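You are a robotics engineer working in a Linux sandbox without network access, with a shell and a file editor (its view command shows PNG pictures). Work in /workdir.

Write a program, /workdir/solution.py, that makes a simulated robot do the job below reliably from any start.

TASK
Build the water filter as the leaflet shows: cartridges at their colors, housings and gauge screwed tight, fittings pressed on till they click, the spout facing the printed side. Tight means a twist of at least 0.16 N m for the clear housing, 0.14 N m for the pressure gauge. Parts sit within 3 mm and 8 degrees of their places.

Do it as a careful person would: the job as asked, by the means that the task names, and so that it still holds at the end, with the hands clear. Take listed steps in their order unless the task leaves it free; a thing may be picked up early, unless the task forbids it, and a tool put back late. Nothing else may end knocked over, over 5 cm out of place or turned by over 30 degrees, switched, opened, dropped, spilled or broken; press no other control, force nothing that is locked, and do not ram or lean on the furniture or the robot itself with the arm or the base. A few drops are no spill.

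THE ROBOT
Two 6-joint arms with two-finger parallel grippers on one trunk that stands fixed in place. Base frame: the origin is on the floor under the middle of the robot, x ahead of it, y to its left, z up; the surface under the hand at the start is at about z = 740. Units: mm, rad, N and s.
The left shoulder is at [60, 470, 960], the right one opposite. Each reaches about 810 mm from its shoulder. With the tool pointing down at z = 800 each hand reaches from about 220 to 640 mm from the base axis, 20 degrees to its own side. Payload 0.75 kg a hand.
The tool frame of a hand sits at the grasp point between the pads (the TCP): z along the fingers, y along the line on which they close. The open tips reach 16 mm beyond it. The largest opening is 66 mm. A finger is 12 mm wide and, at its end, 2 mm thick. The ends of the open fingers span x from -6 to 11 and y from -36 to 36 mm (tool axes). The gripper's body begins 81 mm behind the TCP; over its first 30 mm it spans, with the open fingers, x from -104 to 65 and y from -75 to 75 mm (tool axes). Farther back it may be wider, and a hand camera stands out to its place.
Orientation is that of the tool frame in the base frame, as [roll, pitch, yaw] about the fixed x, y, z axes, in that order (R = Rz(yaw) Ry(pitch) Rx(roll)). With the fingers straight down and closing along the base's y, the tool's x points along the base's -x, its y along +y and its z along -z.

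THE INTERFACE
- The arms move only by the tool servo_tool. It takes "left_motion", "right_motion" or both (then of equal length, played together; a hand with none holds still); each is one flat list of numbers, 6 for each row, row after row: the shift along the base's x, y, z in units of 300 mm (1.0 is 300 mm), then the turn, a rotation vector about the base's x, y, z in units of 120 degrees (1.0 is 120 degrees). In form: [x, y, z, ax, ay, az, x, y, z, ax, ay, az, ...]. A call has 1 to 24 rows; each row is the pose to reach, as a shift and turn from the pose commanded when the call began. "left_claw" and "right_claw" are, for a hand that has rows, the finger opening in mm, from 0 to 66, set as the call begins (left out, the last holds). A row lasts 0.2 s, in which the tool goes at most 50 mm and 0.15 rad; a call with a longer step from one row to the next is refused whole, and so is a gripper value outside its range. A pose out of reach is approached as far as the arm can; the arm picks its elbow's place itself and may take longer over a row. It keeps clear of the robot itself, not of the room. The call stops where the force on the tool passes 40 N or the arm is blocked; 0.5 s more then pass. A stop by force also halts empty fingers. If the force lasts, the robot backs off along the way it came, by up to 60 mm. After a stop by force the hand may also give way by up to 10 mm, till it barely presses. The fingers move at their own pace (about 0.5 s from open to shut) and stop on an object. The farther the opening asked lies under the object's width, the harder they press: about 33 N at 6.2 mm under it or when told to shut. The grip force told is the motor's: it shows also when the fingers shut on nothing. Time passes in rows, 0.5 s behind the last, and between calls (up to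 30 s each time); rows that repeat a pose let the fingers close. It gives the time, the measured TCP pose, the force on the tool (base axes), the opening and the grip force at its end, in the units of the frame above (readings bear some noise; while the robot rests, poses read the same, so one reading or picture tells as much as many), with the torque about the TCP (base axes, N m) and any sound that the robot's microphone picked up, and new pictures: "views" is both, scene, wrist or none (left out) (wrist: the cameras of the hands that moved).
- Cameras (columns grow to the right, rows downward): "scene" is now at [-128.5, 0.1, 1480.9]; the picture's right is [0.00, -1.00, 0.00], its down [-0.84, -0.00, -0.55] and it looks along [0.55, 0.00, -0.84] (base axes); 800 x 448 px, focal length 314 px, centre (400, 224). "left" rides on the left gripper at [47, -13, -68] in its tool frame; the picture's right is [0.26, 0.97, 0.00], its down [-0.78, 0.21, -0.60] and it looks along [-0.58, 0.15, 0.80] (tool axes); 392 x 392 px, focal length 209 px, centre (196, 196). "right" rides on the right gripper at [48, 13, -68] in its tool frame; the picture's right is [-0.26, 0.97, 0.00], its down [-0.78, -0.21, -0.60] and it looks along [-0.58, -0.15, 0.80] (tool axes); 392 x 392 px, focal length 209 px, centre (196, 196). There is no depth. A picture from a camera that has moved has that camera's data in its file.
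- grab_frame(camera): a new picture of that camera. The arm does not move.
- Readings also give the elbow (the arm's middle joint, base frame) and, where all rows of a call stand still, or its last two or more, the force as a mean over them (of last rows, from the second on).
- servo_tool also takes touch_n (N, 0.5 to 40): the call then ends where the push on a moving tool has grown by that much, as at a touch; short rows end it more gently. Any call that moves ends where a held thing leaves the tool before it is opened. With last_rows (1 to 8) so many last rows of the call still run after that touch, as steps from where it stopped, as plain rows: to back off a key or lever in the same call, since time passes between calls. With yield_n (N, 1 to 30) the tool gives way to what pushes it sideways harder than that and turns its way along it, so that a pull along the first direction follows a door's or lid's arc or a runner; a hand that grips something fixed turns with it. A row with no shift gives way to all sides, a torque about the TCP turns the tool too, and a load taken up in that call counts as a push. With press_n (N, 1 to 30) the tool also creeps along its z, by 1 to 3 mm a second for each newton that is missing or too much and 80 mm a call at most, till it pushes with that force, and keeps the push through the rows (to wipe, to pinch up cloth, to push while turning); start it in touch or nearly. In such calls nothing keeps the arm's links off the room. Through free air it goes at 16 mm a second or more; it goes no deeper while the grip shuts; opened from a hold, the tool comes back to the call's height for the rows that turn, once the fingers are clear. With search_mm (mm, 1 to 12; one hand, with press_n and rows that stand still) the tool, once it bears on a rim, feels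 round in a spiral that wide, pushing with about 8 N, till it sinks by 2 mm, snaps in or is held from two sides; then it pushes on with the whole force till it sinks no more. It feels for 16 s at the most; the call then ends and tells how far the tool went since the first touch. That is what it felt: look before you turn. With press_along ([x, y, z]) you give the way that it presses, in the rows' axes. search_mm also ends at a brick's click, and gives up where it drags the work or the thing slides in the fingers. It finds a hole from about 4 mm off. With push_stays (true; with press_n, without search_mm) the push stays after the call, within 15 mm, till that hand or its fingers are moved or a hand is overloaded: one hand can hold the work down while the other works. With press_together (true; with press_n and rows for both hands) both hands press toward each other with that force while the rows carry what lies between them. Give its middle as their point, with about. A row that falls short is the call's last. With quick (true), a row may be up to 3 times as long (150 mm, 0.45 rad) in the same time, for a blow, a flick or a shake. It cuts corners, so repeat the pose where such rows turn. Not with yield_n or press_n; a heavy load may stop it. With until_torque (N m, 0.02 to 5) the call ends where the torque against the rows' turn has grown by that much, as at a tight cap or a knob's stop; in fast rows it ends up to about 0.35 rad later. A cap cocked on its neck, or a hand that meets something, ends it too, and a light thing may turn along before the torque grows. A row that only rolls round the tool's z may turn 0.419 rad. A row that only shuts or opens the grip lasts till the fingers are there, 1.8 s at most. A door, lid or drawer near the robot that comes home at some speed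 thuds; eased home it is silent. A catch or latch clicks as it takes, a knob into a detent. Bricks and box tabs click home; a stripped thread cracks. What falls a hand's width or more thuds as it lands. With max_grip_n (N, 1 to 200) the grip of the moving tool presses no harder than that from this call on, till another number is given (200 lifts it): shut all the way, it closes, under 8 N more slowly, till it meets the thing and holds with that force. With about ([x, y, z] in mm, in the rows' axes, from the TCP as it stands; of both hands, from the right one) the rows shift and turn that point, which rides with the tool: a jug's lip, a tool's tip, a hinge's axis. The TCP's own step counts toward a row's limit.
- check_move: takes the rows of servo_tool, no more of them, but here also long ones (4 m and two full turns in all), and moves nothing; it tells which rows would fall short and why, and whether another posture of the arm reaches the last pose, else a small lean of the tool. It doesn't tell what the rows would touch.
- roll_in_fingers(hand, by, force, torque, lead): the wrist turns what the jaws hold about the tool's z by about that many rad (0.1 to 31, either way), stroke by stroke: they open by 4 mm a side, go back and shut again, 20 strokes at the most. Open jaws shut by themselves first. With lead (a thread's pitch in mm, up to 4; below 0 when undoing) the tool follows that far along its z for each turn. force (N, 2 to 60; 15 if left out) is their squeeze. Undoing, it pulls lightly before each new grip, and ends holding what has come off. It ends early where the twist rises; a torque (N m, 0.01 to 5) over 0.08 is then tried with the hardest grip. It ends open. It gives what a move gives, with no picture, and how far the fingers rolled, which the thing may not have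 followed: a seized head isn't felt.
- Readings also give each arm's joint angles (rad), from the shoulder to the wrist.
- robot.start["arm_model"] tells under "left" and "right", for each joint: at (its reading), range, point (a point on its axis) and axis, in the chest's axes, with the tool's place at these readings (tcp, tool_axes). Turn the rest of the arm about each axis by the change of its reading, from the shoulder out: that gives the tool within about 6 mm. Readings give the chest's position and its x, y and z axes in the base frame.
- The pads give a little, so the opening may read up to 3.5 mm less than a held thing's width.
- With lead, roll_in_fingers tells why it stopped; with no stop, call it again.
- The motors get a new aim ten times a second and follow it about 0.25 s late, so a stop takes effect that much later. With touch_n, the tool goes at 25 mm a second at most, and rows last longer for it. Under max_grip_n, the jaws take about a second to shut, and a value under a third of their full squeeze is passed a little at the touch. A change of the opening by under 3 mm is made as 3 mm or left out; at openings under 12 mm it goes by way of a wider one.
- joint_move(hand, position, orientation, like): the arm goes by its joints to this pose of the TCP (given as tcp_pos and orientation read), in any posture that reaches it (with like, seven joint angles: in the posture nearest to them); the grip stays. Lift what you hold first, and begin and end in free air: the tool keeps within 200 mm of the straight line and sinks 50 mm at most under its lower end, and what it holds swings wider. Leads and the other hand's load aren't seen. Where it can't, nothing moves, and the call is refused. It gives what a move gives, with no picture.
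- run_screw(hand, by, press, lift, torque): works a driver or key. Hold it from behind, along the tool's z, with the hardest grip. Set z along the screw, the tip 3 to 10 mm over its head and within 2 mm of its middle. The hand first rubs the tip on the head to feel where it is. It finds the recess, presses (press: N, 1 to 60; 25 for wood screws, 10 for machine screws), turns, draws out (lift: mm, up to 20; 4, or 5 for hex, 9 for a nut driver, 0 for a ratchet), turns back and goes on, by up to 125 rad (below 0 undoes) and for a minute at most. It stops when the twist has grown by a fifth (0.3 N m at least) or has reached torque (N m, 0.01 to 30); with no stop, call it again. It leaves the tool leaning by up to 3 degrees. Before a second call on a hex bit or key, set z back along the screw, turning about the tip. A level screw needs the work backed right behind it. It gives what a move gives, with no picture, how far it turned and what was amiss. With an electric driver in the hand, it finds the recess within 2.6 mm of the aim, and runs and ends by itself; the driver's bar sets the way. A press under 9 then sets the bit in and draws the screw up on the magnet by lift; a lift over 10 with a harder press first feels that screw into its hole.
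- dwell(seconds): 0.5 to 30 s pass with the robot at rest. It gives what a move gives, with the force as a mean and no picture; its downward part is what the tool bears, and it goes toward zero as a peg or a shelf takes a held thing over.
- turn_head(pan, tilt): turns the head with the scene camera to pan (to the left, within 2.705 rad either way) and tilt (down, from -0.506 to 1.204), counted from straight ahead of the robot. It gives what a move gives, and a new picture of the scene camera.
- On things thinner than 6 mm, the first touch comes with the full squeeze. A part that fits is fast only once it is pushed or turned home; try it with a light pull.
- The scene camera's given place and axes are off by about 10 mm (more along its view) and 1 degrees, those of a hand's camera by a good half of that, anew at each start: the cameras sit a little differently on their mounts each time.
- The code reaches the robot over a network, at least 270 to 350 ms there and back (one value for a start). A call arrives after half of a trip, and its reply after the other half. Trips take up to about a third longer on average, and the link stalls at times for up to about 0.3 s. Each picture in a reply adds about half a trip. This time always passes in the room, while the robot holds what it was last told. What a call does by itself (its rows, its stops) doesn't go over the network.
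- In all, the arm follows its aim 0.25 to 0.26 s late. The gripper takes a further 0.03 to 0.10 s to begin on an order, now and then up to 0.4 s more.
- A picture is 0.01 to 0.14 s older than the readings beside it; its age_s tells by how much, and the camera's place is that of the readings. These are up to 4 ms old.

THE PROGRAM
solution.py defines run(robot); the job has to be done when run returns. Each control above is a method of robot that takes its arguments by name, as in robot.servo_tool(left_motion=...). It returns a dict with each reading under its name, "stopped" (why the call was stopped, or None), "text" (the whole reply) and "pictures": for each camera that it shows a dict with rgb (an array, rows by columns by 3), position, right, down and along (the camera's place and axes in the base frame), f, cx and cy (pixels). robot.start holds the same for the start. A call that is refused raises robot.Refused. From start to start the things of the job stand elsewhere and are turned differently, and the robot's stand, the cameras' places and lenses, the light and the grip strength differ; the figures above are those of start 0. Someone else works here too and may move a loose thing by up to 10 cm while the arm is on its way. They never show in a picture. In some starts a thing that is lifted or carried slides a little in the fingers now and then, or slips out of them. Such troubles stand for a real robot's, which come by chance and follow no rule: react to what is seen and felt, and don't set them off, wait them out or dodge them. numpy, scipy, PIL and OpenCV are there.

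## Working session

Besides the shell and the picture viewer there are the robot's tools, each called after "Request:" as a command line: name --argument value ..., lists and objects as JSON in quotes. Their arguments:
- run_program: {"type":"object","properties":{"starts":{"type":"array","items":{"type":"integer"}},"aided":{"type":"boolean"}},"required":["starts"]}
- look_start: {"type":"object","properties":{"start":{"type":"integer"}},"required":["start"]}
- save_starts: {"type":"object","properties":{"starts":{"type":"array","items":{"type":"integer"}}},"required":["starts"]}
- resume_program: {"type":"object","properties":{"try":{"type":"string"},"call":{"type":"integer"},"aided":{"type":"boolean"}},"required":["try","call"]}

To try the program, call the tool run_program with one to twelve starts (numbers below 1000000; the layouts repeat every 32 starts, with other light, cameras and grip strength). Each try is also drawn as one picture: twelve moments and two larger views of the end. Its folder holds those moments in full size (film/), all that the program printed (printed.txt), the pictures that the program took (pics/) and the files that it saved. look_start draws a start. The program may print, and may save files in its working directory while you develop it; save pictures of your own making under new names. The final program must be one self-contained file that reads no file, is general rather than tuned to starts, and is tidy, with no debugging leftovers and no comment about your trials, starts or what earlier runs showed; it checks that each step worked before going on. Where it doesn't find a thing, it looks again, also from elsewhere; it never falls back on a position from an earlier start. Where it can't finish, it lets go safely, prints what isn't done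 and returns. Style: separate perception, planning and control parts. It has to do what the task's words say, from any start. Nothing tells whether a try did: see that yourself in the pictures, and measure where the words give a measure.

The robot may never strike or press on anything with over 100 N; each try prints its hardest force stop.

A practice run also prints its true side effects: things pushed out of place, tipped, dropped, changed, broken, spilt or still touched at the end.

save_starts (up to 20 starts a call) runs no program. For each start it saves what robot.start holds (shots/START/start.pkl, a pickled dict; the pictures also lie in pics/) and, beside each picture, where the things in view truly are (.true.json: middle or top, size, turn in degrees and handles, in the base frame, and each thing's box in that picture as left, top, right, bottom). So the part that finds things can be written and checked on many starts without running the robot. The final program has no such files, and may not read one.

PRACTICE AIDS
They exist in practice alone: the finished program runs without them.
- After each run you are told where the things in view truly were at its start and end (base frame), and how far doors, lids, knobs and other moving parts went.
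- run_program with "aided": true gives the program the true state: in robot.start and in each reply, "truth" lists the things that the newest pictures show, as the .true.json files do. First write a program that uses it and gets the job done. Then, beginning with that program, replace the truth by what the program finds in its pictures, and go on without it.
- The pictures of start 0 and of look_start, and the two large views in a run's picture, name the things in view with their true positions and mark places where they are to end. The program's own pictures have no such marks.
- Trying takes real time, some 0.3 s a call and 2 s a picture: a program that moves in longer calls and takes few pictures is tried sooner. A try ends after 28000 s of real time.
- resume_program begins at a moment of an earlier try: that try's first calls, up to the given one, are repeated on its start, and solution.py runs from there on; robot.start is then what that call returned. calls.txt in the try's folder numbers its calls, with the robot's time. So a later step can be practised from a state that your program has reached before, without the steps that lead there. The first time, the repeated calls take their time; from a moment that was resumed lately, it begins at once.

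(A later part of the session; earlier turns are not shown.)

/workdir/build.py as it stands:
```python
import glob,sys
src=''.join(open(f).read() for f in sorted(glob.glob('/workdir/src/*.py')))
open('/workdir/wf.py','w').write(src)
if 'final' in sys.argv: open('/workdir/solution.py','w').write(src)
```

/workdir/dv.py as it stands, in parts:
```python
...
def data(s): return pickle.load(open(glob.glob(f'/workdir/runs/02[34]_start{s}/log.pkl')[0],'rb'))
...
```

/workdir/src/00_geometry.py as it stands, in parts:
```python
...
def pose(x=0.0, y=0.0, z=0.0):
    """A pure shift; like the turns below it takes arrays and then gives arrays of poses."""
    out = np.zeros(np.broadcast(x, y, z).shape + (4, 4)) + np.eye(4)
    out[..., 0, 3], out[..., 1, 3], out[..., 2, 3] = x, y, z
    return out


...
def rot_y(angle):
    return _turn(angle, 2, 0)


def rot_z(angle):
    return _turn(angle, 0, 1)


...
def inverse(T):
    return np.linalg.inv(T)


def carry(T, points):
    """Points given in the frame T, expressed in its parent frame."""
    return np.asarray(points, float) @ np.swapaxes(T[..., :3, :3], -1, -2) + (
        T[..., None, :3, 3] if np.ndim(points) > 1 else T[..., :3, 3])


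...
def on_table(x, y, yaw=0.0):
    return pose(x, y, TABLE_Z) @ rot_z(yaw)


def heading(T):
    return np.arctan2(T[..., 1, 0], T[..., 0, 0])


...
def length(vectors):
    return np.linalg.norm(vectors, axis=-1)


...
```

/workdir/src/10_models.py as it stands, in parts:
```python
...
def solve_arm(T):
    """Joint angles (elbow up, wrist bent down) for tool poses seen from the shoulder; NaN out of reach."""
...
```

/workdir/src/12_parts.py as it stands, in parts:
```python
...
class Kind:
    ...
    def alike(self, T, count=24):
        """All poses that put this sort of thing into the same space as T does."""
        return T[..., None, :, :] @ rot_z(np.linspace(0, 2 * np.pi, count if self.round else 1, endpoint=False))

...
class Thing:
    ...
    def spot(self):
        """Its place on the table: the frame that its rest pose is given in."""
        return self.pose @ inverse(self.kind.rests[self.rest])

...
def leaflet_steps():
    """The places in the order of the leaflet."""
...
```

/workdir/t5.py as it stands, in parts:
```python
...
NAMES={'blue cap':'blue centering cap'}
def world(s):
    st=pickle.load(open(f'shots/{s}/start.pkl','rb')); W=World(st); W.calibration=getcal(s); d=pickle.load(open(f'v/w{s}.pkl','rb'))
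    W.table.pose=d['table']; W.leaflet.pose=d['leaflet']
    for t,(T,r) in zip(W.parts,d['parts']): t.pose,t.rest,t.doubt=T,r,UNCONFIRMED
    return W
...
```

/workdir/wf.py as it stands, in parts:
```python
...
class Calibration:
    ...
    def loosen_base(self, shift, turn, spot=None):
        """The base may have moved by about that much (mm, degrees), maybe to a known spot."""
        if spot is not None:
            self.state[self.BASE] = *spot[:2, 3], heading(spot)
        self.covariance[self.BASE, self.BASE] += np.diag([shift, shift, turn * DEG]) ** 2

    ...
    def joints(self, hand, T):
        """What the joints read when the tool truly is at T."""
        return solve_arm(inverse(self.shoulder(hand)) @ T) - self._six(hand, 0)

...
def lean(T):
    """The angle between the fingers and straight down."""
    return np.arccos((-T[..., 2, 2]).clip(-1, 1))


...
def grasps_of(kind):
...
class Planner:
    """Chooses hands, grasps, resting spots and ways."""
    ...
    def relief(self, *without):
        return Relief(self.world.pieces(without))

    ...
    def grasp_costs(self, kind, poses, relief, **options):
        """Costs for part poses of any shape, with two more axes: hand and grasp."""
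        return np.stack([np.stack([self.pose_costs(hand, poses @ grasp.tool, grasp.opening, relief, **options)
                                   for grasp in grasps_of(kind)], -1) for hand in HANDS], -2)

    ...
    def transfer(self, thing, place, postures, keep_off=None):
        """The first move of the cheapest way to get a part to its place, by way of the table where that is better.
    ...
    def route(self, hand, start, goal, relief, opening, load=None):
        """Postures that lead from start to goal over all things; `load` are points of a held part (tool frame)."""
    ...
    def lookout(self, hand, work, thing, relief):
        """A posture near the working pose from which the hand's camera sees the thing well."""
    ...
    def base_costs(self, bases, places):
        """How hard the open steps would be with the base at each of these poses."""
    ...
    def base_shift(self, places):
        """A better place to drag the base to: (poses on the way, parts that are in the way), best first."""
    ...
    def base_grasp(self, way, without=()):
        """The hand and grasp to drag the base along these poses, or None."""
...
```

```bash
cd /workdir && cat ctl.py dv.py t2.py t4.py t5.py
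```

```text
from dev import *
from scipy.optimize import nnls
cal=pickle.load(open('/workdir/cal.pkl','rb'))
KP=np.array([43,265,227,10.4,37.1,10.4])
def grav(h,q):
    T,ax,pt=frames(h,q); s,e,w=pt[0],pt[2],pt[3]; Rt=T[:3,:3]
    M=[(0.79,s+Rz(q[0])@Ry(q[1])@[20,0,227],1),(0.74,e+(w-e)*.62,2),(0.115,w+Rt[:,2]*45,4),(0.75,w+Rt@[-10,0,100],5)]
    return np.array([sum(ax[j]@np.cross(p-pt[j],[0,0,-9.81*m]) for m,p,l in M if l>=j)/1000 for j in range(6)])
def jacobian(h,q,point=(0,0,0)):
    T,ax,pt=frames(h,q); return np.vstack([np.cross(ax,(T@[*point,1])[:3]-pt).T,ax.T])
def ikn(h,T,near):
    S=[a for a in(ik(h,T),ik(h,T,True)) if a is not None]
    if not S: return None
    if abs(S[0][4])<.02: a=S[0] if near[4]>0 else S[1]; t=(a[3]+a[5]-near[3]-near[5]+np.pi)%(2*np.pi)-np.pi; a[4]*=np.cos(a[3]-near[3]); a[3]=near[3]; a[5]=near[5]+t; return a
    return min(S,key=lambda a:np.abs(a-near).sum())
OUT=open('t.txt','w')
def say(*a): print(*a,file=OUT,flush=True)
class Fine:
    def __init__(s,robot,h,x):
        s.r=robot;s.h=h;s.x=x; s.bias=np.zeros((2,6)); s.drag=5.; s.read(robot.start); s.sync()
    def read(s,o,tag=''):
        s.o=o; s.q=ikn(s.h,tool(o,s.h),joints(o,s.h)); s.w=o[s.h+'_gripper_width']
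        if o.get('pictures'): LOG.append(dict(h=s.h,o=o,tag=tag))
        for k in o:
            if k not in s.r.start and 'joints allow' not in k and 'mean' not in k and k!='stops so far': say('   >>',k,':',o[k])
        if o.get('stopped'): say('   STOP',o['stopped'])
    def sync(s,c=None):
        s.c=s.q+s.middle(s.q) if c is None else c; T=fk(s.h,s.c)
        s.read(s.r.joint_move(hand=s.h,position=[float(v) for v in T[:3,3]],orientation=[float(v) for v in Rot.from_matrix(T[:3,:3]).as_euler('xyz')],like=[float(v) for v in np.insert(s.c*SG[s.h],2,0)]))
    def middle(s,q): return D(grav(s.h,q)*[0,-.16,-.09,-.56,-.3,0]+[0,-.17,0,0,0,0])
    def half(s,q): return D(np.array([.16,.5+.08*abs(grav(s.h,q)[1]),.44,.15,.22,.21]))
    def edge(s,q,d): return s.middle(q)+d*s.half(q)+s.bias[0]*(1-d)/2+s.bias[1]*(1+d)/2
    def goal(s,T,near=None): 
        a=ikn(s.h,inv(shoulder(s.h,s.x))@T,s.q if near is None else near); return None if a is None else a-D(s.x[:6])
    def tool(s): return true_tool(s.h,s.x,s.q)
    def rows(s,cs):
        P=[];c0=s.c
        for c in cs:
            n=1
            if np.abs(c-c0)[:5].max()<1e-9: n=max(1,int(np.ceil(abs(c-c0)[5]/.4))); P+=[c0+(c-c0)*i/n for i in range(1,n+1)]; c0=c; continue
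            while True:
                C=[c0+(c-c0)*i/n for i in range(n+1)]; Q=[fk(s.h,a) for a in C]
                if all(np.linalg.norm(a[:3,3]-b[:3,3])<45 and np.linalg.norm(rv(a[:3,:3]@b[:3,:3].T))<0.14 for a,b in zip(Q,Q[1:])): break
                n+=1
            P+=C[1:];c0=c
        return P
    def send(s,cs,free=True,tag='',**kw):
        P=s.rows(cs); q0=s.q
        if 'claw' in kw: kw[s.h+'_claw']=kw.pop('claw')
        while P:
            n=len(P) if len(P)<=24 else 18; A=fk(s.h,s.c); rows=[]
            for c in P[:n]: T=fk(s.h,c); rows+=[*(T[:3,3]-A[:3,3])/300,*rv(T[:3,:3]@A[:3,:3].T)/D(120)]
            o=s.r.servo_tool(**{s.h+'_motion':[float(v) for v in rows]},**{k:v for k,v in kw.items() if k!='views' or n==len(P)}); s.read(o,tag); s.c=P[n-1]; P=P[n:]
            if o['stopped']: s.c=s.q.copy(); return o
        if free:
            dq=s.q-q0; d=np.sign(dq); miss=s.c-s.q-s.edge(s.q,d)
            if dq[1]>D(1): s.drag+=.3*(s.bearing()-s.drag)
            for j in range(6):
                if abs(dq[j])>D(.15): s.bias[int(d[j]>0),j]+=.15*np.clip(miss[j],-D(.5),D(.5))
        return o
    def path(s,G,hold=1,**kw):
        G=[s.q]+list(G); cs=[b+s.edge(b,np.clip((b-a)/max(np.abs(b-a).max()*.04,D(.02)),-1,1)) for a,b in zip(G,G[1:])]
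        return s.send(cs+[cs[-1]]*hold,**kw)
    def move(s,T,**kw): return s.path([s.goal(T)],**kw)
    def line(s,T,stepmm=15,**kw):
        A=s.tool(); w=rv(T[:3,:3]@A[:3,:3].T); n=max(1,int(np.ceil(np.linalg.norm(T[:3,3]-A[:3,3])/stepmm)),int(np.ceil(np.linalg.norm(w)/.12))); G=[s.q]
        for i in range(1,n+1): G.append(s.goal(pose(Rv(w*i/n)@A[:3,:3],A[:3,3]+(T[:3,3]-A[:3,3])*i/n),G[-1]))
        return s.path(G[1:],**kw)
    def err(s,T,pt=(0,0,0)):
        A=s.tool(); return np.r_[(T@[*pt,1]-A@[*pt,1])[:3],rv(T[:3,:3]@A[:3,:3].T)]
    def nudge(s,T,pt=(0,0,0),gain=.8,**kw):
        W=1/np.array([.3,.3,.7,D(.5),D(.5),D(.7)]); J=jacobian(s.h,s.q,pt)*W[:,None]; e=s.c-s.q; one=np.ones(6)
        slack=np.r_[s.edge(s.q,one)-e,e-s.edge(s.q,-one)].clip(0)
        pen=1/D(1.5)+slack/D(.35)**2
        x=nnls(np.vstack([np.hstack([J,-J]),np.diag(pen)]),np.r_[s.err(T,pt)*W,np.zeros(12)])[0]; dq=x[:6]-x[6:]; d=np.sign(dq)
        sl=np.where(d>0,slack[:6],slack[6:]); step_=gain*dq+d*np.where(np.abs(dq)>D(.3),sl,.75*sl)
        return s.send([s.c+np.where(np.abs(dq)>D(.02),step_,0)],**kw)
    def settle(s,T,pt=(0,0,0),tol=.6,n=10):
        for i in range(n):
            e=s.err(T,pt)
            if np.linalg.norm(e/[1,1,2,D(1.7),D(1.7),D(2.5)])<tol: break
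            s.nudge(T,pt)
        return i
    def lag(s):
        "force (N) that the command presses with beyond friction, from joints 1-3"
        e=s.c-s.q; one=np.ones(6); x=e-np.clip(e,s.edge(s.q,-one),s.edge(s.q,one)); return np.linalg.solve(jacobian(s.h,s.q)[:3,:3].T/1000,(KP*x)[:3])
    def bearing(s):
        T,ax,pt=frames(s.h,s.q); F=np.array(s.o[s.h+'_ft_force']); return -ax[1]@np.cross(pt[3]-pt[1],F)/np.hypot(*(T[:2,3]-pt[1,:2]))
    def glide(s,T,pt=(0,0,0),stepmm=3,limit=4,log=False):
        stall=0
        for i in range(40):
            z=s.err(T,pt)[2]
            if z>-.6: return True
            s.nudge(up(T,max(0,-z-stepmm)),pt,gain=.9,free=False); e=s.err(T,pt); stall=stall+1 if e[2]-z<.3*min(stepmm,-z) else 0
            if log: say('   glide',e[:3],'%.1f'%(s.bearing()-s.drag))
            if stall and s.bearing()-s.drag>limit: return False
        return False
    def aimed(s,T,pt):
        "error at the entry plane if only the shoulder were moved"
        q=s.q.copy(); z=(T@[*pt,1])[2]
        for i in range(3): q[1]+=(z-(true_tool(s.h,s.x,q)@[*pt,1])[2])/jacobian(s.h,q,pt)[2,1]
        A=true_tool(s.h,s.x,q); return np.r_[(T@[*pt,1]-A@[*pt,1])[:2],rv(T[:3,:3]@A[:3,:3].T)],q
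    def line_up(s,T,pt,tol=.4,n=14):
        W=1/np.array([.2,.2,D(.6),D(.6),D(1)]); one=np.ones(6); k=[0,2,3,4,5]
        for i in range(n):
            e,q=s.aimed(T,pt); lag=s.c-s.q; rest=s.q+s.edge(s.q,0*one)
            if np.linalg.norm(e[:2])<tol and np.linalg.norm(e[2:4])<D(1.2):
                if abs(s.c[2]-rest[2])<D(.15): break
                c=s.c.copy(); c[2]=rest[2]; s.send([c],free=False); continue
            J=jacobian(s.h,q,pt); J=np.delete(J-np.outer(J[:,1],J[2]/J[2,1]),2,0)[:,k]*W[:,None]
            slack=np.r_[(s.edge(s.q,one)-lag)[k],(lag-s.edge(s.q,-one))[k]].clip(0); pen=1/D(np.tile([.7,.4,1.5,1.5,1.5],2))+slack/D(.4)**2
            x=nnls(np.vstack([np.hstack([J,-J]),np.diag(pen)]),np.r_[e*W,np.zeros(10)])[0]; dq=x[:5]-x[5:]; d=np.sign(dq); sl=np.where(d>0,slack[:5],slack[5:])
            c=s.c.copy(); c[k]+=np.where(np.abs(dq)>D(.02),.8*dq+d*sl*np.where(np.abs(dq)>D(.3),1,.6),0)
            if abs(dq[1])<=D(.02): c[2]=rest[2]
            s.send([c],free=False)
        say('   lined up',i,e[:2],np.degrees(e[2:]))
    def sink(s,T,pt,stepmm=2,limit=4,log=False):
        for i in range(30):
            z=s.err(T,pt)[2]
            if z>-.5: return True
            c=s.c.copy(); c[1]=max(c[1],(s.q+s.edge(s.q,np.ones(6)))[1]-D(.1))+max(z,-stepmm)/jacobian(s.h,s.q,pt)[2,1]; s.send([c],free=False); e=s.err(T,pt)
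            if log: say('   sink',e[:3],'%.1f'%(s.bearing()-s.drag))
            if e[2]-z<.3*min(stepmm,-z) and s.bearing()-s.drag>limit: return False
        return False
    def push(s,F,pt=(0,0,0),hold=1,**kw):
        J=jacobian(s.h,s.q,pt)[:3]/1000; t=J.T@F; c=s.q+s.edge(s.q,np.clip(t/KP/D(.3),-1,1))+t/KP
        return s.send([c]*(1+hold),free=False,**kw)
    def hold(s,T,F,pt=(0,0,0),**kw):
        g=s.goal(T); t=jacobian(s.h,g,pt)[:3].T/1000@F; return s.send([g+s.edge(g,np.clip(t/KP/D(.3),-1,1))+t/KP],free=False,**kw)
    def roll(s,a,stepr=.3,**kw):
        n=int(np.ceil(abs(a)/stepr)); return s.send([s.c+np.r_[np.zeros(5),a*i/n] for i in range(1,n+1)],free=False,**kw)
    def relax(s,**kw): return s.send([s.q+s.edge(s.q,np.zeros(6))],free=False,**kw)
    def claw(s,w,n=4,**kw): return s.send([s.c]*n,claw=w,free=False,**kw)
    def say(s,t='',T=None):
        o=s.o;h=s.h; say(t,'tcp',s.tool()[:3,3],'' if T is None else np.r_[s.err(T)[:3],np.degrees(s.err(T)[3:])].round(1),'F',o[h+'_ft_force'],'M',o[h+'_wrist_torque'],'w',o[h+'_gripper_width'],o[h+'_grasp_force'],'t',o['clock'])
    def look(s,tag=''):
        o=s.r.grab_frame(camera=s.h); LOG.append(dict(h=s.h,o=o,q=s.q.copy(),tag=tag)); return o
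def up(T,dz): return pose(p=[0,0,dz])@T
def grip_pose(p,az,tilt=0,pad=(3.6,0,11),roll=0): return aim(p,az,tilt)@pose(Rz(D(roll)))@pose(p=-np.array(pad))
def thing(o,name,near=None):
    L=[t for t in o['truth'] if t['name']==name]
    if near is not None: L.sort(key=lambda t:np.linalg.norm(np.array(t['centre'][:2])-near[:2]))
    return {k:L[0][k] for k in('centre','yaw','tilt')} if L else None
def base(o): b=thing(o,'filter base'); return pose(Rz(D(b['yaw'])),[*b['centre'][:2],740])
def start(robot,st=0):
    A={h:Fine(robot,h,cal[st,h]) for h in SH}; return A['left'],A['right']
def home(A): A.move(aim([330,SH[A.h][1],1050],0))
def pick(A,T,w,rise=70,hover=25,**kw):
    A.move(up(T,rise+60),claw=w); A.line(up(T,hover)); A.settle(up(T,hover),tol=.8); A.line(up(T,4),6); A.glide(T); A.say('at part',T); A.claw(0,**kw); A.say('grip',T); T=A.tool(); A.line(up(T,rise)); return T
def best_place(A,Q,G,step=10):
    c=[]
    for a in range(0,360,step):
        T=Q@pose(Rz(D(a)))@inv(G); g=A.goal(T,np.array([0,0,0,0,1,0]))
        if okq(g,.1) and g[2]>.7: c.append((abs(g[3])+.1*abs(g[5])+(g[4]<.25)*3,a,g))
    c.sort(key=lambda t:t[0]); say('place',c[0][1],np.degrees(c[0][2])); return Q@pose(Rz(D(c[0][1])))@inv(G)

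def enter(A,T,pt,depth=4,log=True):
    A.line(up(T,14),8); A.settle(up(T,14),pt,tol=1.5,n=3); A.line(up(T,5),5); A.line_up(T,pt); return A.sink(up(T,-depth),pt,log=log)
def best_place(A,Q,G,step=10,rise=0,az=None):
    c=[]
    for a in range(0,360,step):
        T=Q@pose(Rz(D(a)))@inv(G); g=A.goal(T,np.array([0,0,0,0,1,0])); g2=A.goal(up(T,rise),np.array([0,0,0,0,1,0]))
        if okq(g,.1) and okq(g2,.1) and g2[2]>.6: c.append((abs(g[3])*.3+.1*abs(g[5])+(g[4]<.3)*3+(g2[4]<.3)*3+max(0,g[4]-1.3),a,g))
    c.sort(key=lambda t:t[0]); say('place',c[0][1],np.degrees(c[0][2])); return Q@pose(Rz(D(c[0][1])))@inv(G)
def press(A,p,tilt=0,az=None,pad=(3.6,0,16.4),w=0):
    T=grip_pose(p,azim(A.h,p) if az is None else az,tilt,pad=pad); A.move(up(T,60),claw=w); enter(A,T,pad,6,log=False)
    for F in(5,8,11,14,18,22,26,30):
        o=A.push([0,0,-F],pad); say('press',F,A.err(T,pad)[:3],'%.1f'%(A.bearing()-A.drag))
        if 'heard' in o or o['stopped']: break
    A.line(up(T,60),views='wrist')
import os,pickle,glob,time,sys
os.system('python3 /workdir/build.py')
from wf import *
np.set_printoptions(precision=2,suppress=True,linewidth=170)
def data(s): return pickle.load(open(glob.glob(f'/workdir/runs/02[34]_start{s}/log.pkl')[0],'rb'))
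def campose(p): return frame(np.array([p['right'],p['down'],p['along']]).T,p['position'])
def tr(L,name): return [t for t in L[2]['o']['truth'] if t['name']==name]
def draw(view,items,z=2,rot=False,txt=''):
    "items: (solids,T,others)"
    im=cv2.resize(view.image[:,:,::-1].clip(0,255).astype(np.uint8),None,fx=z,fy=z,interpolation=cv2.INTER_CUBIC)
    for solids,T,oth in items:
        P,px,n,st=view.outline(solids,T,oth)
        if not len(P): continue
        d,c=view.edge_offsets(px,n,st,2.5)
        for p,g in zip(px,(abs(d)<1)&(c>.2)): cv2.circle(im,tuple(int(round(v)) for v in (p+.5)*z-.5),1 if z>1.4 else 0,(0,255,0) if g else (0,0,255),-1)
    if rot: im=im[::-1,::-1].copy()
    cv2.putText(im,txt,(4,14),0,.45,(0,255,255)); return im
def sheet(ims,cols,out='/workdir/v/a.png'):
    ims=list(ims)
    while len(ims)%cols: ims.append(np.zeros_like(ims[0]))
    cv2.imwrite(out,np.vstack([np.hstack(ims[i:i+cols]) for i in range(0,len(ims),cols)]))
def getcal(s):
    cal=Calibration.__new__(Calibration); cal.state,cal.covariance,cal.mounts=pickle.load(open('/workdir/cals.pkl','rb'))[s]; return cal
def sview(cal,L):
    p=L[2]['o']['pictures']['scene']; v=View(p,cal.scene_camera(p))
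    v.wood=np.median(v.colours[v.mask([(box((350,700),(-450,450),(739,740),'wood'),np.eye(4))])],0); return v
from dv import *
def hview(cal,l,wood=None):
    h=l['h']; o=l['o']; q=joint_reading(o,h); T=cal.tool(h,q)
    v=View(o['pictures'][h],cal.camera(h,q),[(s,T) for s in finger_solids(o[h+'_gripper_width'])]); v.q=q; v.h=h
    v.ignore(v.mask(v.screens,6))
    m=v.mask([(box((350,700),(-450,450),(739,740),'wood'),np.eye(4))])&(v.cover>0)&~v.mask([(s,cal.base) for s in BASE.solids],10)
    v.wood=np.median(v.colours[m],0) if wood is None else wood
    return v
def calibrate(s,show=None):
    L=data(s); st=pickle.load(open(f'shots/{s}/start.pkl','rb')); cal=Calibration(st)
    b=tr(L,'filter base')[0]
    p=L[2]['o']['pictures']['scene']; v=View(p,campose(p))
    v.wood=np.median(v.colours[v.mask([(box((350,700),(-450,450),(739,740),'wood'),np.eye(4))])],0)
    r=v.search(BASE,b['centre'][:2],40,yaws=[b['yaw']*DEG]); cal.loosen_base(0,0,r[0][2]); V=[l for l in L if l['tag']=='base']; ims=[]; rep=[]
    for rnd in(0,1):
        cal.forget(); v.camera=cal.scene_camera(p)
        f=cal.observe(v,BASE.solids,lambda:inverse(cal.scene_camera(p))@cal.base,spread(.3,.1),.6)
        for h in HANDS:
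            W=[l for l in V if l['h']==h]; w=hview(cal,W[0]); w.image=np.mean([hview(cal,l).image for l in W],0)
            f=cal.observe(w,[s for s,_ in w.screens],lambda:inverse(cal.mount(h)),spread(.1,.15),.6,reaches=(20,14,10,6,4,2.5),tries=12,enough=.95)
            rep.append('F--' if f is None else 'F%d'%(f.share*99))
        for l in V:
            h=l['h']
            w=hview(cal,l); start=None
            if rnd==0: r=w.search(BASE,cal.base[:2,3],50,yaws=heading(cal.base)+np.array([-5,0,5])*DEG); start=r[0][2]
            g=cal.observe(w,BASE.solids,lambda:inverse(cal.camera(h,w.q))@cal.base,spread(.3,.1),.78,others=w.screens,start=start,tries=8,reaches=(14,10,6,4,2.5) if rnd==0 else (5,3,2))
            rep.append('%s'%('--' if g is None else '%d'%(g.share*99)))
            if rnd==1 and g is not None: l['meas']=w.local(g.pose)
    E=np.array([between(l['meas'],inverse(cal.camera(l['h'],joint_reading(l['o'],l['h'])))@cal.base) for l in V if 'meas' in l]); E[:,3:]/=DEG
    if show is not None:
        print(s,' '.join(rep[:14]),'|',' '.join(rep[14:])); print('    rms',np.sqrt((E**2).mean(0)),'base',cal.base[:2,3]-b['centre'][:2],round(wrapped(heading(cal.base)-b['yaw']*DEG)/DEG,1))
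    return cal
if __name__=='__main__':
    C={}
    for s in range(14): t=time.time(); C[s]=calibrate(s,1)
    print(time.time()-t); pickle.dump({s:(c.state,c.covariance,c.mounts) for s,c in C.items()},open('cals.pkl','wb'))
    X=np.array([c.state/np.where(c.PRIOR<.3,DEG,1) for c in C.values()]); A=np.r_[X[:,:18],X[:,18:36]]; print(A.mean(0),'\n',A.std(0),'\n',X[:,36:42].mean(0),X[:,36:42].std(0))
from dv import *
NAMES={'blue cap':'blue centering cap'}
def survey(s):
    L=data(s); st=pickle.load(open(f'shots/{s}/start.pkl','rb')); W=World(st); W.calibration=getcal(s)
    t=time.time(); v=W.view(L[2]['o'],'scene'); W.find_furniture(v); t1=time.time()-t
    v=W.view(L[2]['o'],'scene'); W.discover(v,W.parts,(500,50),700); out=[]
    for th in W.parts:
        T=[np.array(t['centre']) for l in L[2:] for t in l['o']['truth'] if t['name']==NAMES.get(th.kind.name,th.kind.name)]
        c=None if th.pose is None else carry(th.pose,(0,0,th.kind.height/2))
        out.append('%2d%s'%(th.score*100,'   ' if c is None or not T else '/%-2d'%min(99,min(length(c[:2]-t[:2]) for t in T))))
    print('%2d'%s,' '.join(out),'%.0f %.0f'%(t1,time.time()-t)); return W,v
def paint(v,W):
    im=cv2.resize(v.image[:,:,::-1].astype(np.uint8),None,fx=1.5,fy=1.5)
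    for s,T in W.pieces()+W.table.pieces:
        c=v.contour(s,v.local(T))
        if c is not None: cv2.polylines(im,[(((c[1]+.5)*1.5-.5)*8).astype(np.int32)],True,(0,255,0),1,8,3)
    return im[130:520,130:1070]
if __name__=='__main__':
    print('  ',' '.join(k.name.split()[-1 if k in(SEAL,ELBOW,HOUSING,GAUGE) else 0][:5].ljust(5) for k in PARTS)); ims=[]
    for s in map(int,sys.argv[1:]):
        W,v=survey(s); ims.append(paint(v,W)); pickle.dump(dict(table=W.table.pose,leaflet=W.leaflet.pose,parts=[(t.pose,t.rest) for t in W.parts]),open(f'v/w{s}.pkl','wb'))
    sheet(ims[:6],2)
from dv import *
NAMES={'blue cap':'blue centering cap'}
def world(s):
    st=pickle.load(open(f'shots/{s}/start.pkl','rb')); W=World(st); W.calibration=getcal(s); d=pickle.load(open(f'v/w{s}.pkl','rb'))
    W.table.pose=d['table']; W.leaflet.pose=d['leaflet']
    for t,(T,r) in zip(W.parts,d['parts']): t.pose,t.rest,t.doubt=T,r,UNCONFIRMED
    return W
def samples(v,W,things,out,key):
    pcs=[(s,v.local(T)) for s,T in W.pieces()+v.screens+W.table.pieces]; rng=np.random.default_rng(0)
    for th in things:
        ys,xs=np.nonzero(v.mask(th.pieces)); 
        if not len(ys): continue
        i=rng.choice(len(ys),150); px=np.c_[xs[i],ys[i]].astype(float); e=1.5 if key=='hand' else .8
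        H=np.array([v.first_hits(pcs,px+d) for d in((0,0),(e,0),(-e,0),(0,e),(0,-e))]); nm=np.array([s.material for s,_ in pcs]+['none'])
        for k in range(len(px)):
            if (nm[H[:,k]]==nm[H[0,k]]).all() and H[0,k]>=0 and pcs[H[0,k]][0] in th.kind.solids: out.setdefault((key,nm[H[0,k]],th.kind.name),[]).append(v.colours[ys[i[k]],xs[i[k]]]-v.wood)
if __name__=='__main__':
  out={}; rec=[]
  for s in map(int,sys.argv[2:]):
    W=world(s); L=data(s); t0=time.time(); woods=[]
    for l in L[3:]:
        v=W.view(l['o'],l['h']); ok=[]; woods.append(v.wood)
        for th in W.parts:
            if th.pose is None or length(v.camera[:3,3]-th.pose[:3,3])>420 or W.exposure(v,th)<.7: continue
            old=th.pose; f=W.refine(v,th,max(th.doubt,4)); d=length(v.camera[:3,3]-th.pose[:3,3])
            rec.append((s,L.index(l) if 0 else [id(x) for x in L].index(id(l)),th.kind.name,d,None if f is None else f.share,th.pose,th.rest,W.parts.index(th)))
            if f is not None and f.share>.6: ok.append(th)
        samples(v,W,ok+[W.table,W.base],out,'hand')
    v=W.view(L[2]['o'],'scene'); ok=[]
    for th in W.parts:
        if th.pose is not None and th.doubt<5 and W.refine(v,th,10): ok.append(th)
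    samples(v,W,ok+[W.table,W.base],out,'scene')
    print(s,'unconfirmed',[t.kind.name for t in W.parts if t.doubt>=UNCONFIRMED],round(time.time()-t0),np.std(woods[:6],0),np.std(woods[-6:],0),flush=True)
  pickle.dump((out,rec),open(f'v/col{sys.argv[1]}.pkl','wb'))
```

```bash
cd /workdir && (python3 t4.py 0 1 2 3 4 5 6 > v/o1.txt & sleep 1; python3 t4.py 7 8 9 10 11 12 13 > v/o2.txt; wait); cat v/o1.txt v/o2.txt
```

```text
   orang white housi housi housi black blue  blue  blue  gauge green red   spout elbow seal  seal  seal 
 0 66/2  88/7  83/99 81/2  75/6  80/5  82/7  82/6  81/6  64/4  70/8  75/5  66    72/9  70/8  69/6  68/5  0 11
 1 69/4  71/7  83/5  83/99 77/3  82/7  81/5  81/5  79/2  65/4  80/4  69/4  62    68/8  76/3  75/4  75/4  0 12
 2 64/12 87/13 79/8  77/12 77/99 81/13 83/6  80/8  79/12 67/5  78/5  71/6  62    67/16 74/5  73/6  67/10 0 11
 3 70/0  90/2  85/4  82/4  73/3  75/3  84/2  82/2  81/2  66/3  79/1  73/3  54    67/9  77/2  75/3  23    0 10
 4 66/4  87/4  84/2  79/99 72/3  81/3  83/4  82/4  81/3  66/2  75/3  53/2  62    72/6  75/2  70/2  66/4  0 11
 5 68/4  88/2  82/99 82/4  73/2  76/4  83/2  82/3  80/2  70/2  81/3  78/4  60    69/4  75/4  76/3  75/0  0 12
 6 59/1  87/2  82/1  81/99 78/3  79/4  82/2  81/2  81/4  67/1  78/3  72/4  55    66/8  74/4  71/5  71/4  0 11
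   orang white housi housi housi black blue  blue  blue  gauge green red   spout elbow seal  seal  seal 
 7 69/6  89/8  86/5  83/99 78/7  83/6  85/4  82/4  81/4  67/2  78/2  74/3  61    70/6  72/4  69/4  22    0 10
 8 70/7  88/7  80/99 68/10 73/12 84/8  84/6  82/4  81/6  70/9  80/6  74/11 60    68/18 76/4  71/3  71/8  0 9
 9 66/5  89/4  81/99 79/5  77/5  76/5  82/3  80/2  75/3  59/3  74/2  71/4   3    72/7  67/4  63/5  57/2  0 14
10 71/5  88/4  82/4  76/99 65/3  82/7  82/7  80/6  80/4  70/1  74/4  68/5  65    66/8  78/2  73/3  65/7  0 11
11 67/6  88/6  83/4  82/2  82/99 82/5  82/4  81/5  80/5  66/3  78/3  74/6  47    68/3  70/5  65/6  62/5  0 10
12 68/9  88/7  82/9  82/99 77/9  81/7  83/7  83/5  81/10 68/6  75/14 72/8  49    70/14 76/6  76/4  74/6  0 10
13 70/3  89/4  84/99 74/4  70/1  81/1  83/2  83/2  80/2  68/3  82/2  77/2  48    73/10 75/1  74/3  72/4  0 11
```

View /workdir/v/a.png

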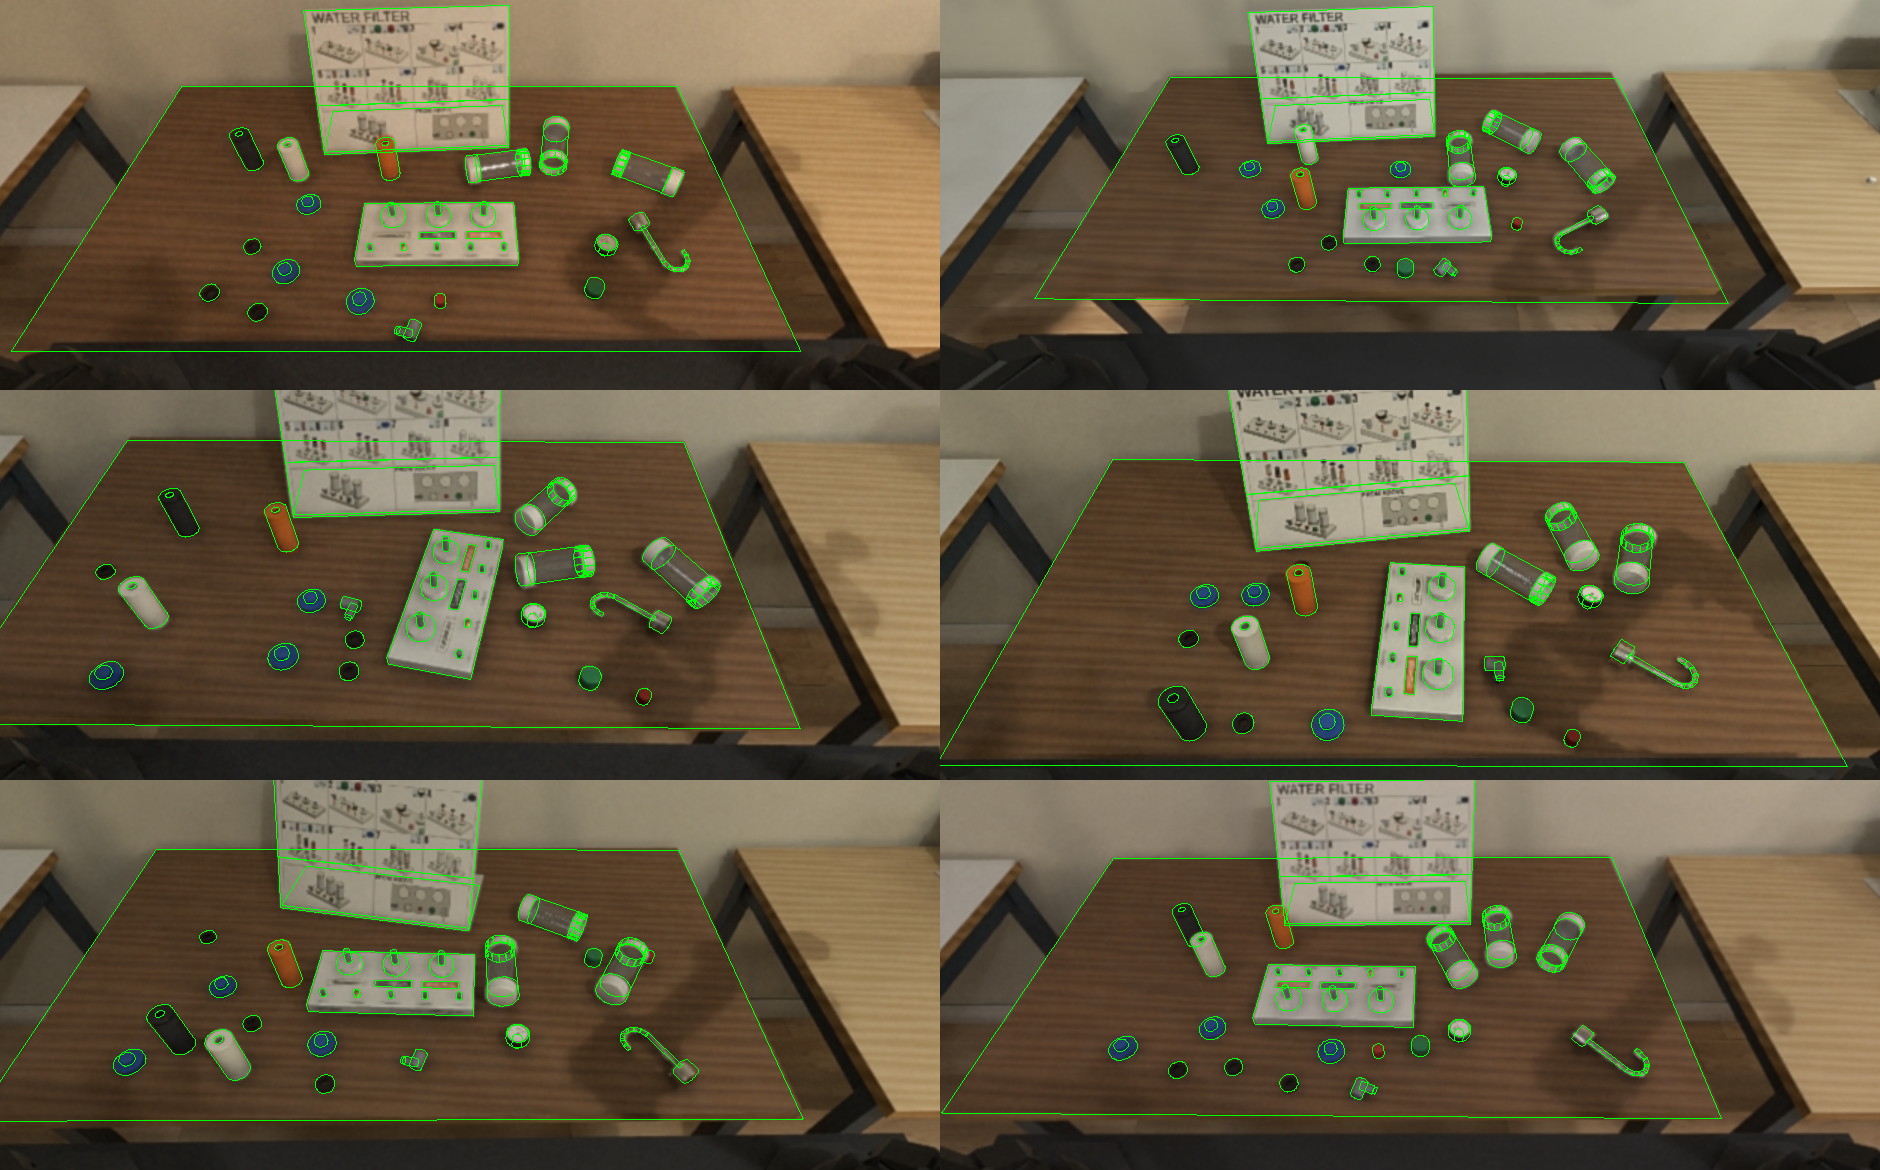

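```bash
cd /workdir && cat > t9.py <<'E'
from t5 import *
def park(h):
    return solve_arm(rot_z((50 if h=='left' else -50)*DEG)@pose(280,0,130)@rot_y(np.pi))
def fill(W,s):
    L=data(s)
    for th in W.parts:
        if th.pose is None:
            T=[t for l in L[2:] for t in l['o']['truth'] if t['name']==NAMES.get(th.kind.name,th.kind.name)]
            for t in T:
                if all(o.pose is None or length(o.spot[:2,3]-t['centre'][:2])>25 for o in W.parts):
                    th.rest=len(th.kind.rests)-1; th.pose=on_table(*t['centre'][:2],t['yaw']*DEG)@th.kind.rests[th.rest]; break
def do(W,P,th,pl,post,keep=None):
    out=[]
    for n in range(5):
        t=time.time(); m=P.transfer(th,pl,post,keep); t=time.time()-t
        if m is None: out.append('NONE'); return out,False
        rel=P.relief(th); a=W.calibration.joints(m.hand,m.source@m.grasp.tool); b=W.calibration.joints(m.hand,m.target@m.grasp.tool)
        t1=time.time(); lk=P.lookout(m.hand,m.source@m.grasp.tool,th,P.relief())
        r1=P.route(m.hand,post[m.hand],a if lk is None else lk,P.relief(),66); r2=P.route(m.hand,a,b,rel,m.grasp.width,carry(inverse(m.grasp.tool),th.kind.skin)); t1=time.time()-t1
        out.append('%s c%.1f lean%d>%d r%s %s%s%s(%.1f+%.1fs)'%(m.hand[0],m.cost,lean(m.source@m.grasp.tool)/DEG,lean(m.target@m.grasp.tool)/DEG,m.rest,'' if lk is not None else 'NOLOOK ','' if r1 is not None else 'NOR1 ','' if r2 is not None else 'NOR2 ',t,t1))
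        th.pose=m.target
        if m.final: th.pose=m.target@pose(z=pl.seat-pl.release); pl.part=th; pl.done=True; return out,True
        th.rest=m.rest
        if keep is not None: return out,True
    return out,False
def sim(s):
    W=world(s); fill(W,s); P=Planner(W); places=leaflet_steps(); post={h:park(h) for h in HANDS}
    b=W.calibration.base; print('start',s,'base',b[:2,3],round(heading(b)/DEG),'cost',P.base_costs(b[None],places))
    for k in range(3):
        t=time.time(); opts=P.base_shift(places); t=time.time()-t; ok=False
        for way,bl in opts:
            g=P.base_grasp(way,bl)
            if g is None: continue
            print('  drag',g[0],way[-1][:2,3],round(heading(way[-1])/DEG),'cost',P.base_costs(way[-1:],places),[x.kind.name for x in bl],'%.1fs'%t)
            for th in bl: print('     ',th.kind.name,do(W,P,th,[p for p in places if p.kind is th.kind][0],post,way))
            W.calibration.loosen_base(0,0,way[-1]); ok=True; break
        if not ok: break
    for pl in places:
        C=[t for t in W.parts if t.kind is pl.kind and t.pose is not None and not any(p.part is t for p in places)]
        if not C: print('  missing',pl.kind.name); continue
        o,ok=do(W,P,C[0],pl,post)
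        if V or not ok or any('NO' in x for x in o) or len(o)>1: print('  ',pl.kind.name.ljust(17),' | '.join(o),flush=True)
if __name__=='__main__':
    V=sys.argv[1]=='v'
    for s in sys.argv[2:]: sim(int(s))
E
python3 t9.py v 0
```

```text
start 0 base [436.98  56.94] -90 cost [57.27]
  drag left [398.66  66.52] -110 cost [11.49] [] 0.9s
   inlet elbow       l c8.8 lean19>19 r2 (2.7+0.1s) | l c5.3 lean39>50 r0 (1.1+0.1s) | l c0.1 lean0>0 rNone (0.2+0.1s)
   red port cap      l c0.1 lean0>0 rNone (0.1+0.1s)
   green flow knob   r c0.1 lean0>0 rNone (0.1+0.1s)
   pressure gauge    r c2.7 lean29>29 rNone (0.2+0.1s)
   rubber seal       l c0.2 lean0>0 rNone (0.1+0.1s)
   rubber seal       l c0.1 lean0>0 rNone (0.1+0.1s)
   rubber seal       l c0.4 lean9>9 rNone (0.1+0.1s)
   white cartridge   l c0.0 lean0>0 rNone (0.1+0.1s)
   black cartridge   l c0.3 lean10>10 rNone (0.1+0.1s)
   orange cartridge  l c1.0 lean20>20 rNone (0.1+0.1s)
   blue cap          l c0.6 lean0>0 rNone (0.1+0.1s)
   blue cap          l c0.6 lean0>0 rNone (0.1+0.1s)
   blue cap          l c1.0 lean10>10 rNone (0.1+0.1s)
   clear housing     r c5.8 lean40>50 r0 (0.4+0.1s) | l c0.2 lean0>0 rNone (0.1+0.1s)
   clear housing     NONE
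   clear housing     NONE
   spout             r c42.6 lean3>3 r1 (1.4+0.1s) | r c42.6 lean3>3 r1 (1.3+0.1s) | r c42.6 lean3>3 r1 (1.3+0.1s) | r c42.6 lean3>3 r1 (1.2+0.1s) | r c42.6 lean3>3 r1 (1.2+0.1s)
```

```bash
cd /workdir && cat > t10.py <<'E'
from t9 import *
W=world(0); P=Planner(W); places=leaflet_steps(); post={h:park(h) for h in HANDS}
W.calibration.loosen_base(0,0,on_table(398.66,66.52,-110*DEG))
for pl in places:
    if pl.kind in(HOUSING,SPOUT):
        for th in W.parts:
          if th.kind is pl.kind:
            rel=P.relief(th); kind=th.kind
            picks=P.grasp_costs(kind,kind.alike(th.pose),rel); seats=kind.alike(pl.pose(W.calibration.base,pl.release))
            ins=P.grasp_costs(kind,seats,rel,lean_weight=4,rise=pl.entry-pl.release+20)
            print(kind.name,th.pose[:2,3],picks.min(0).min(1),ins.min(0)[:,[g.final for g in grasps_of(kind)]], [length(seats[0,:2,3]-SHOULDER[h][:2,3]) for h in HANDS])
E
python3 t10.py
```

```text
clear housing [ 615.18 -322.92] [ inf 0.02] [[0.18 0.19 0.76]
 [ inf  inf  inf]] [np.float64(514.9949154776438), np.float64(726.4545201222048)]
clear housing [ 604.22 -183.32] [inf inf] [[0.18 0.19 0.76]
 [ inf  inf  inf]] [np.float64(514.9949154776438), np.float64(726.4545201222048)]
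clear housing [ 616.52 -128.95] [inf inf] [[0.18 0.19 0.76]
 [ inf  inf  inf]] [np.float64(514.9949154776438), np.float64(726.4545201222048)]
clear housing [ 615.18 -322.92] [ inf 0.02] [[ inf 0.28 0.76]
 [ inf  inf  inf]] [np.float64(551.198551396433), np.float64(640.9941518585508)]
clear housing [ 604.22 -183.32] [inf inf] [[ inf 0.28 0.76]
 [ inf  inf  inf]] [np.float64(551.198551396433), np.float64(640.9941518585508)]
clear housing [ 616.52 -128.95] [inf inf] [[ inf 0.28 0.76]
 [ inf  inf  inf]] [np.float64(551.198551396433), np.float64(640.9941518585508)]
clear housing [ 615.18 -322.92] [ inf 0.02] [[ inf  inf 0.93]
 [ inf 0.36 0.76]] [np.float64(598.254062380881), np.float64(556.3261953456292)]
clear housing [ 604.22 -183.32] [inf inf] [[ inf  inf 0.93]
 [ inf 0.36 0.76]] [np.float64(598.254062380881), np.float64(556.3261953456292)]
clear housing [ 616.52 -128.95] [inf inf] [[ inf  inf 0.93]
 [ inf 0.36 0.76]] [np.float64(598.254062380881), np.float64(556.3261953456292)]
spout [ 471.07 -333.69] [ inf 0.01] [[0.3  0.2   inf  inf  inf  inf 0.16 0.21 0.8  1.8 ]
 [0.25 0.06 0.26 0.85 1.83 0.23 0.04 0.25 0.85 1.85]] [np.float64(565.643955148809), np.float64(504.22360763323667)]
```

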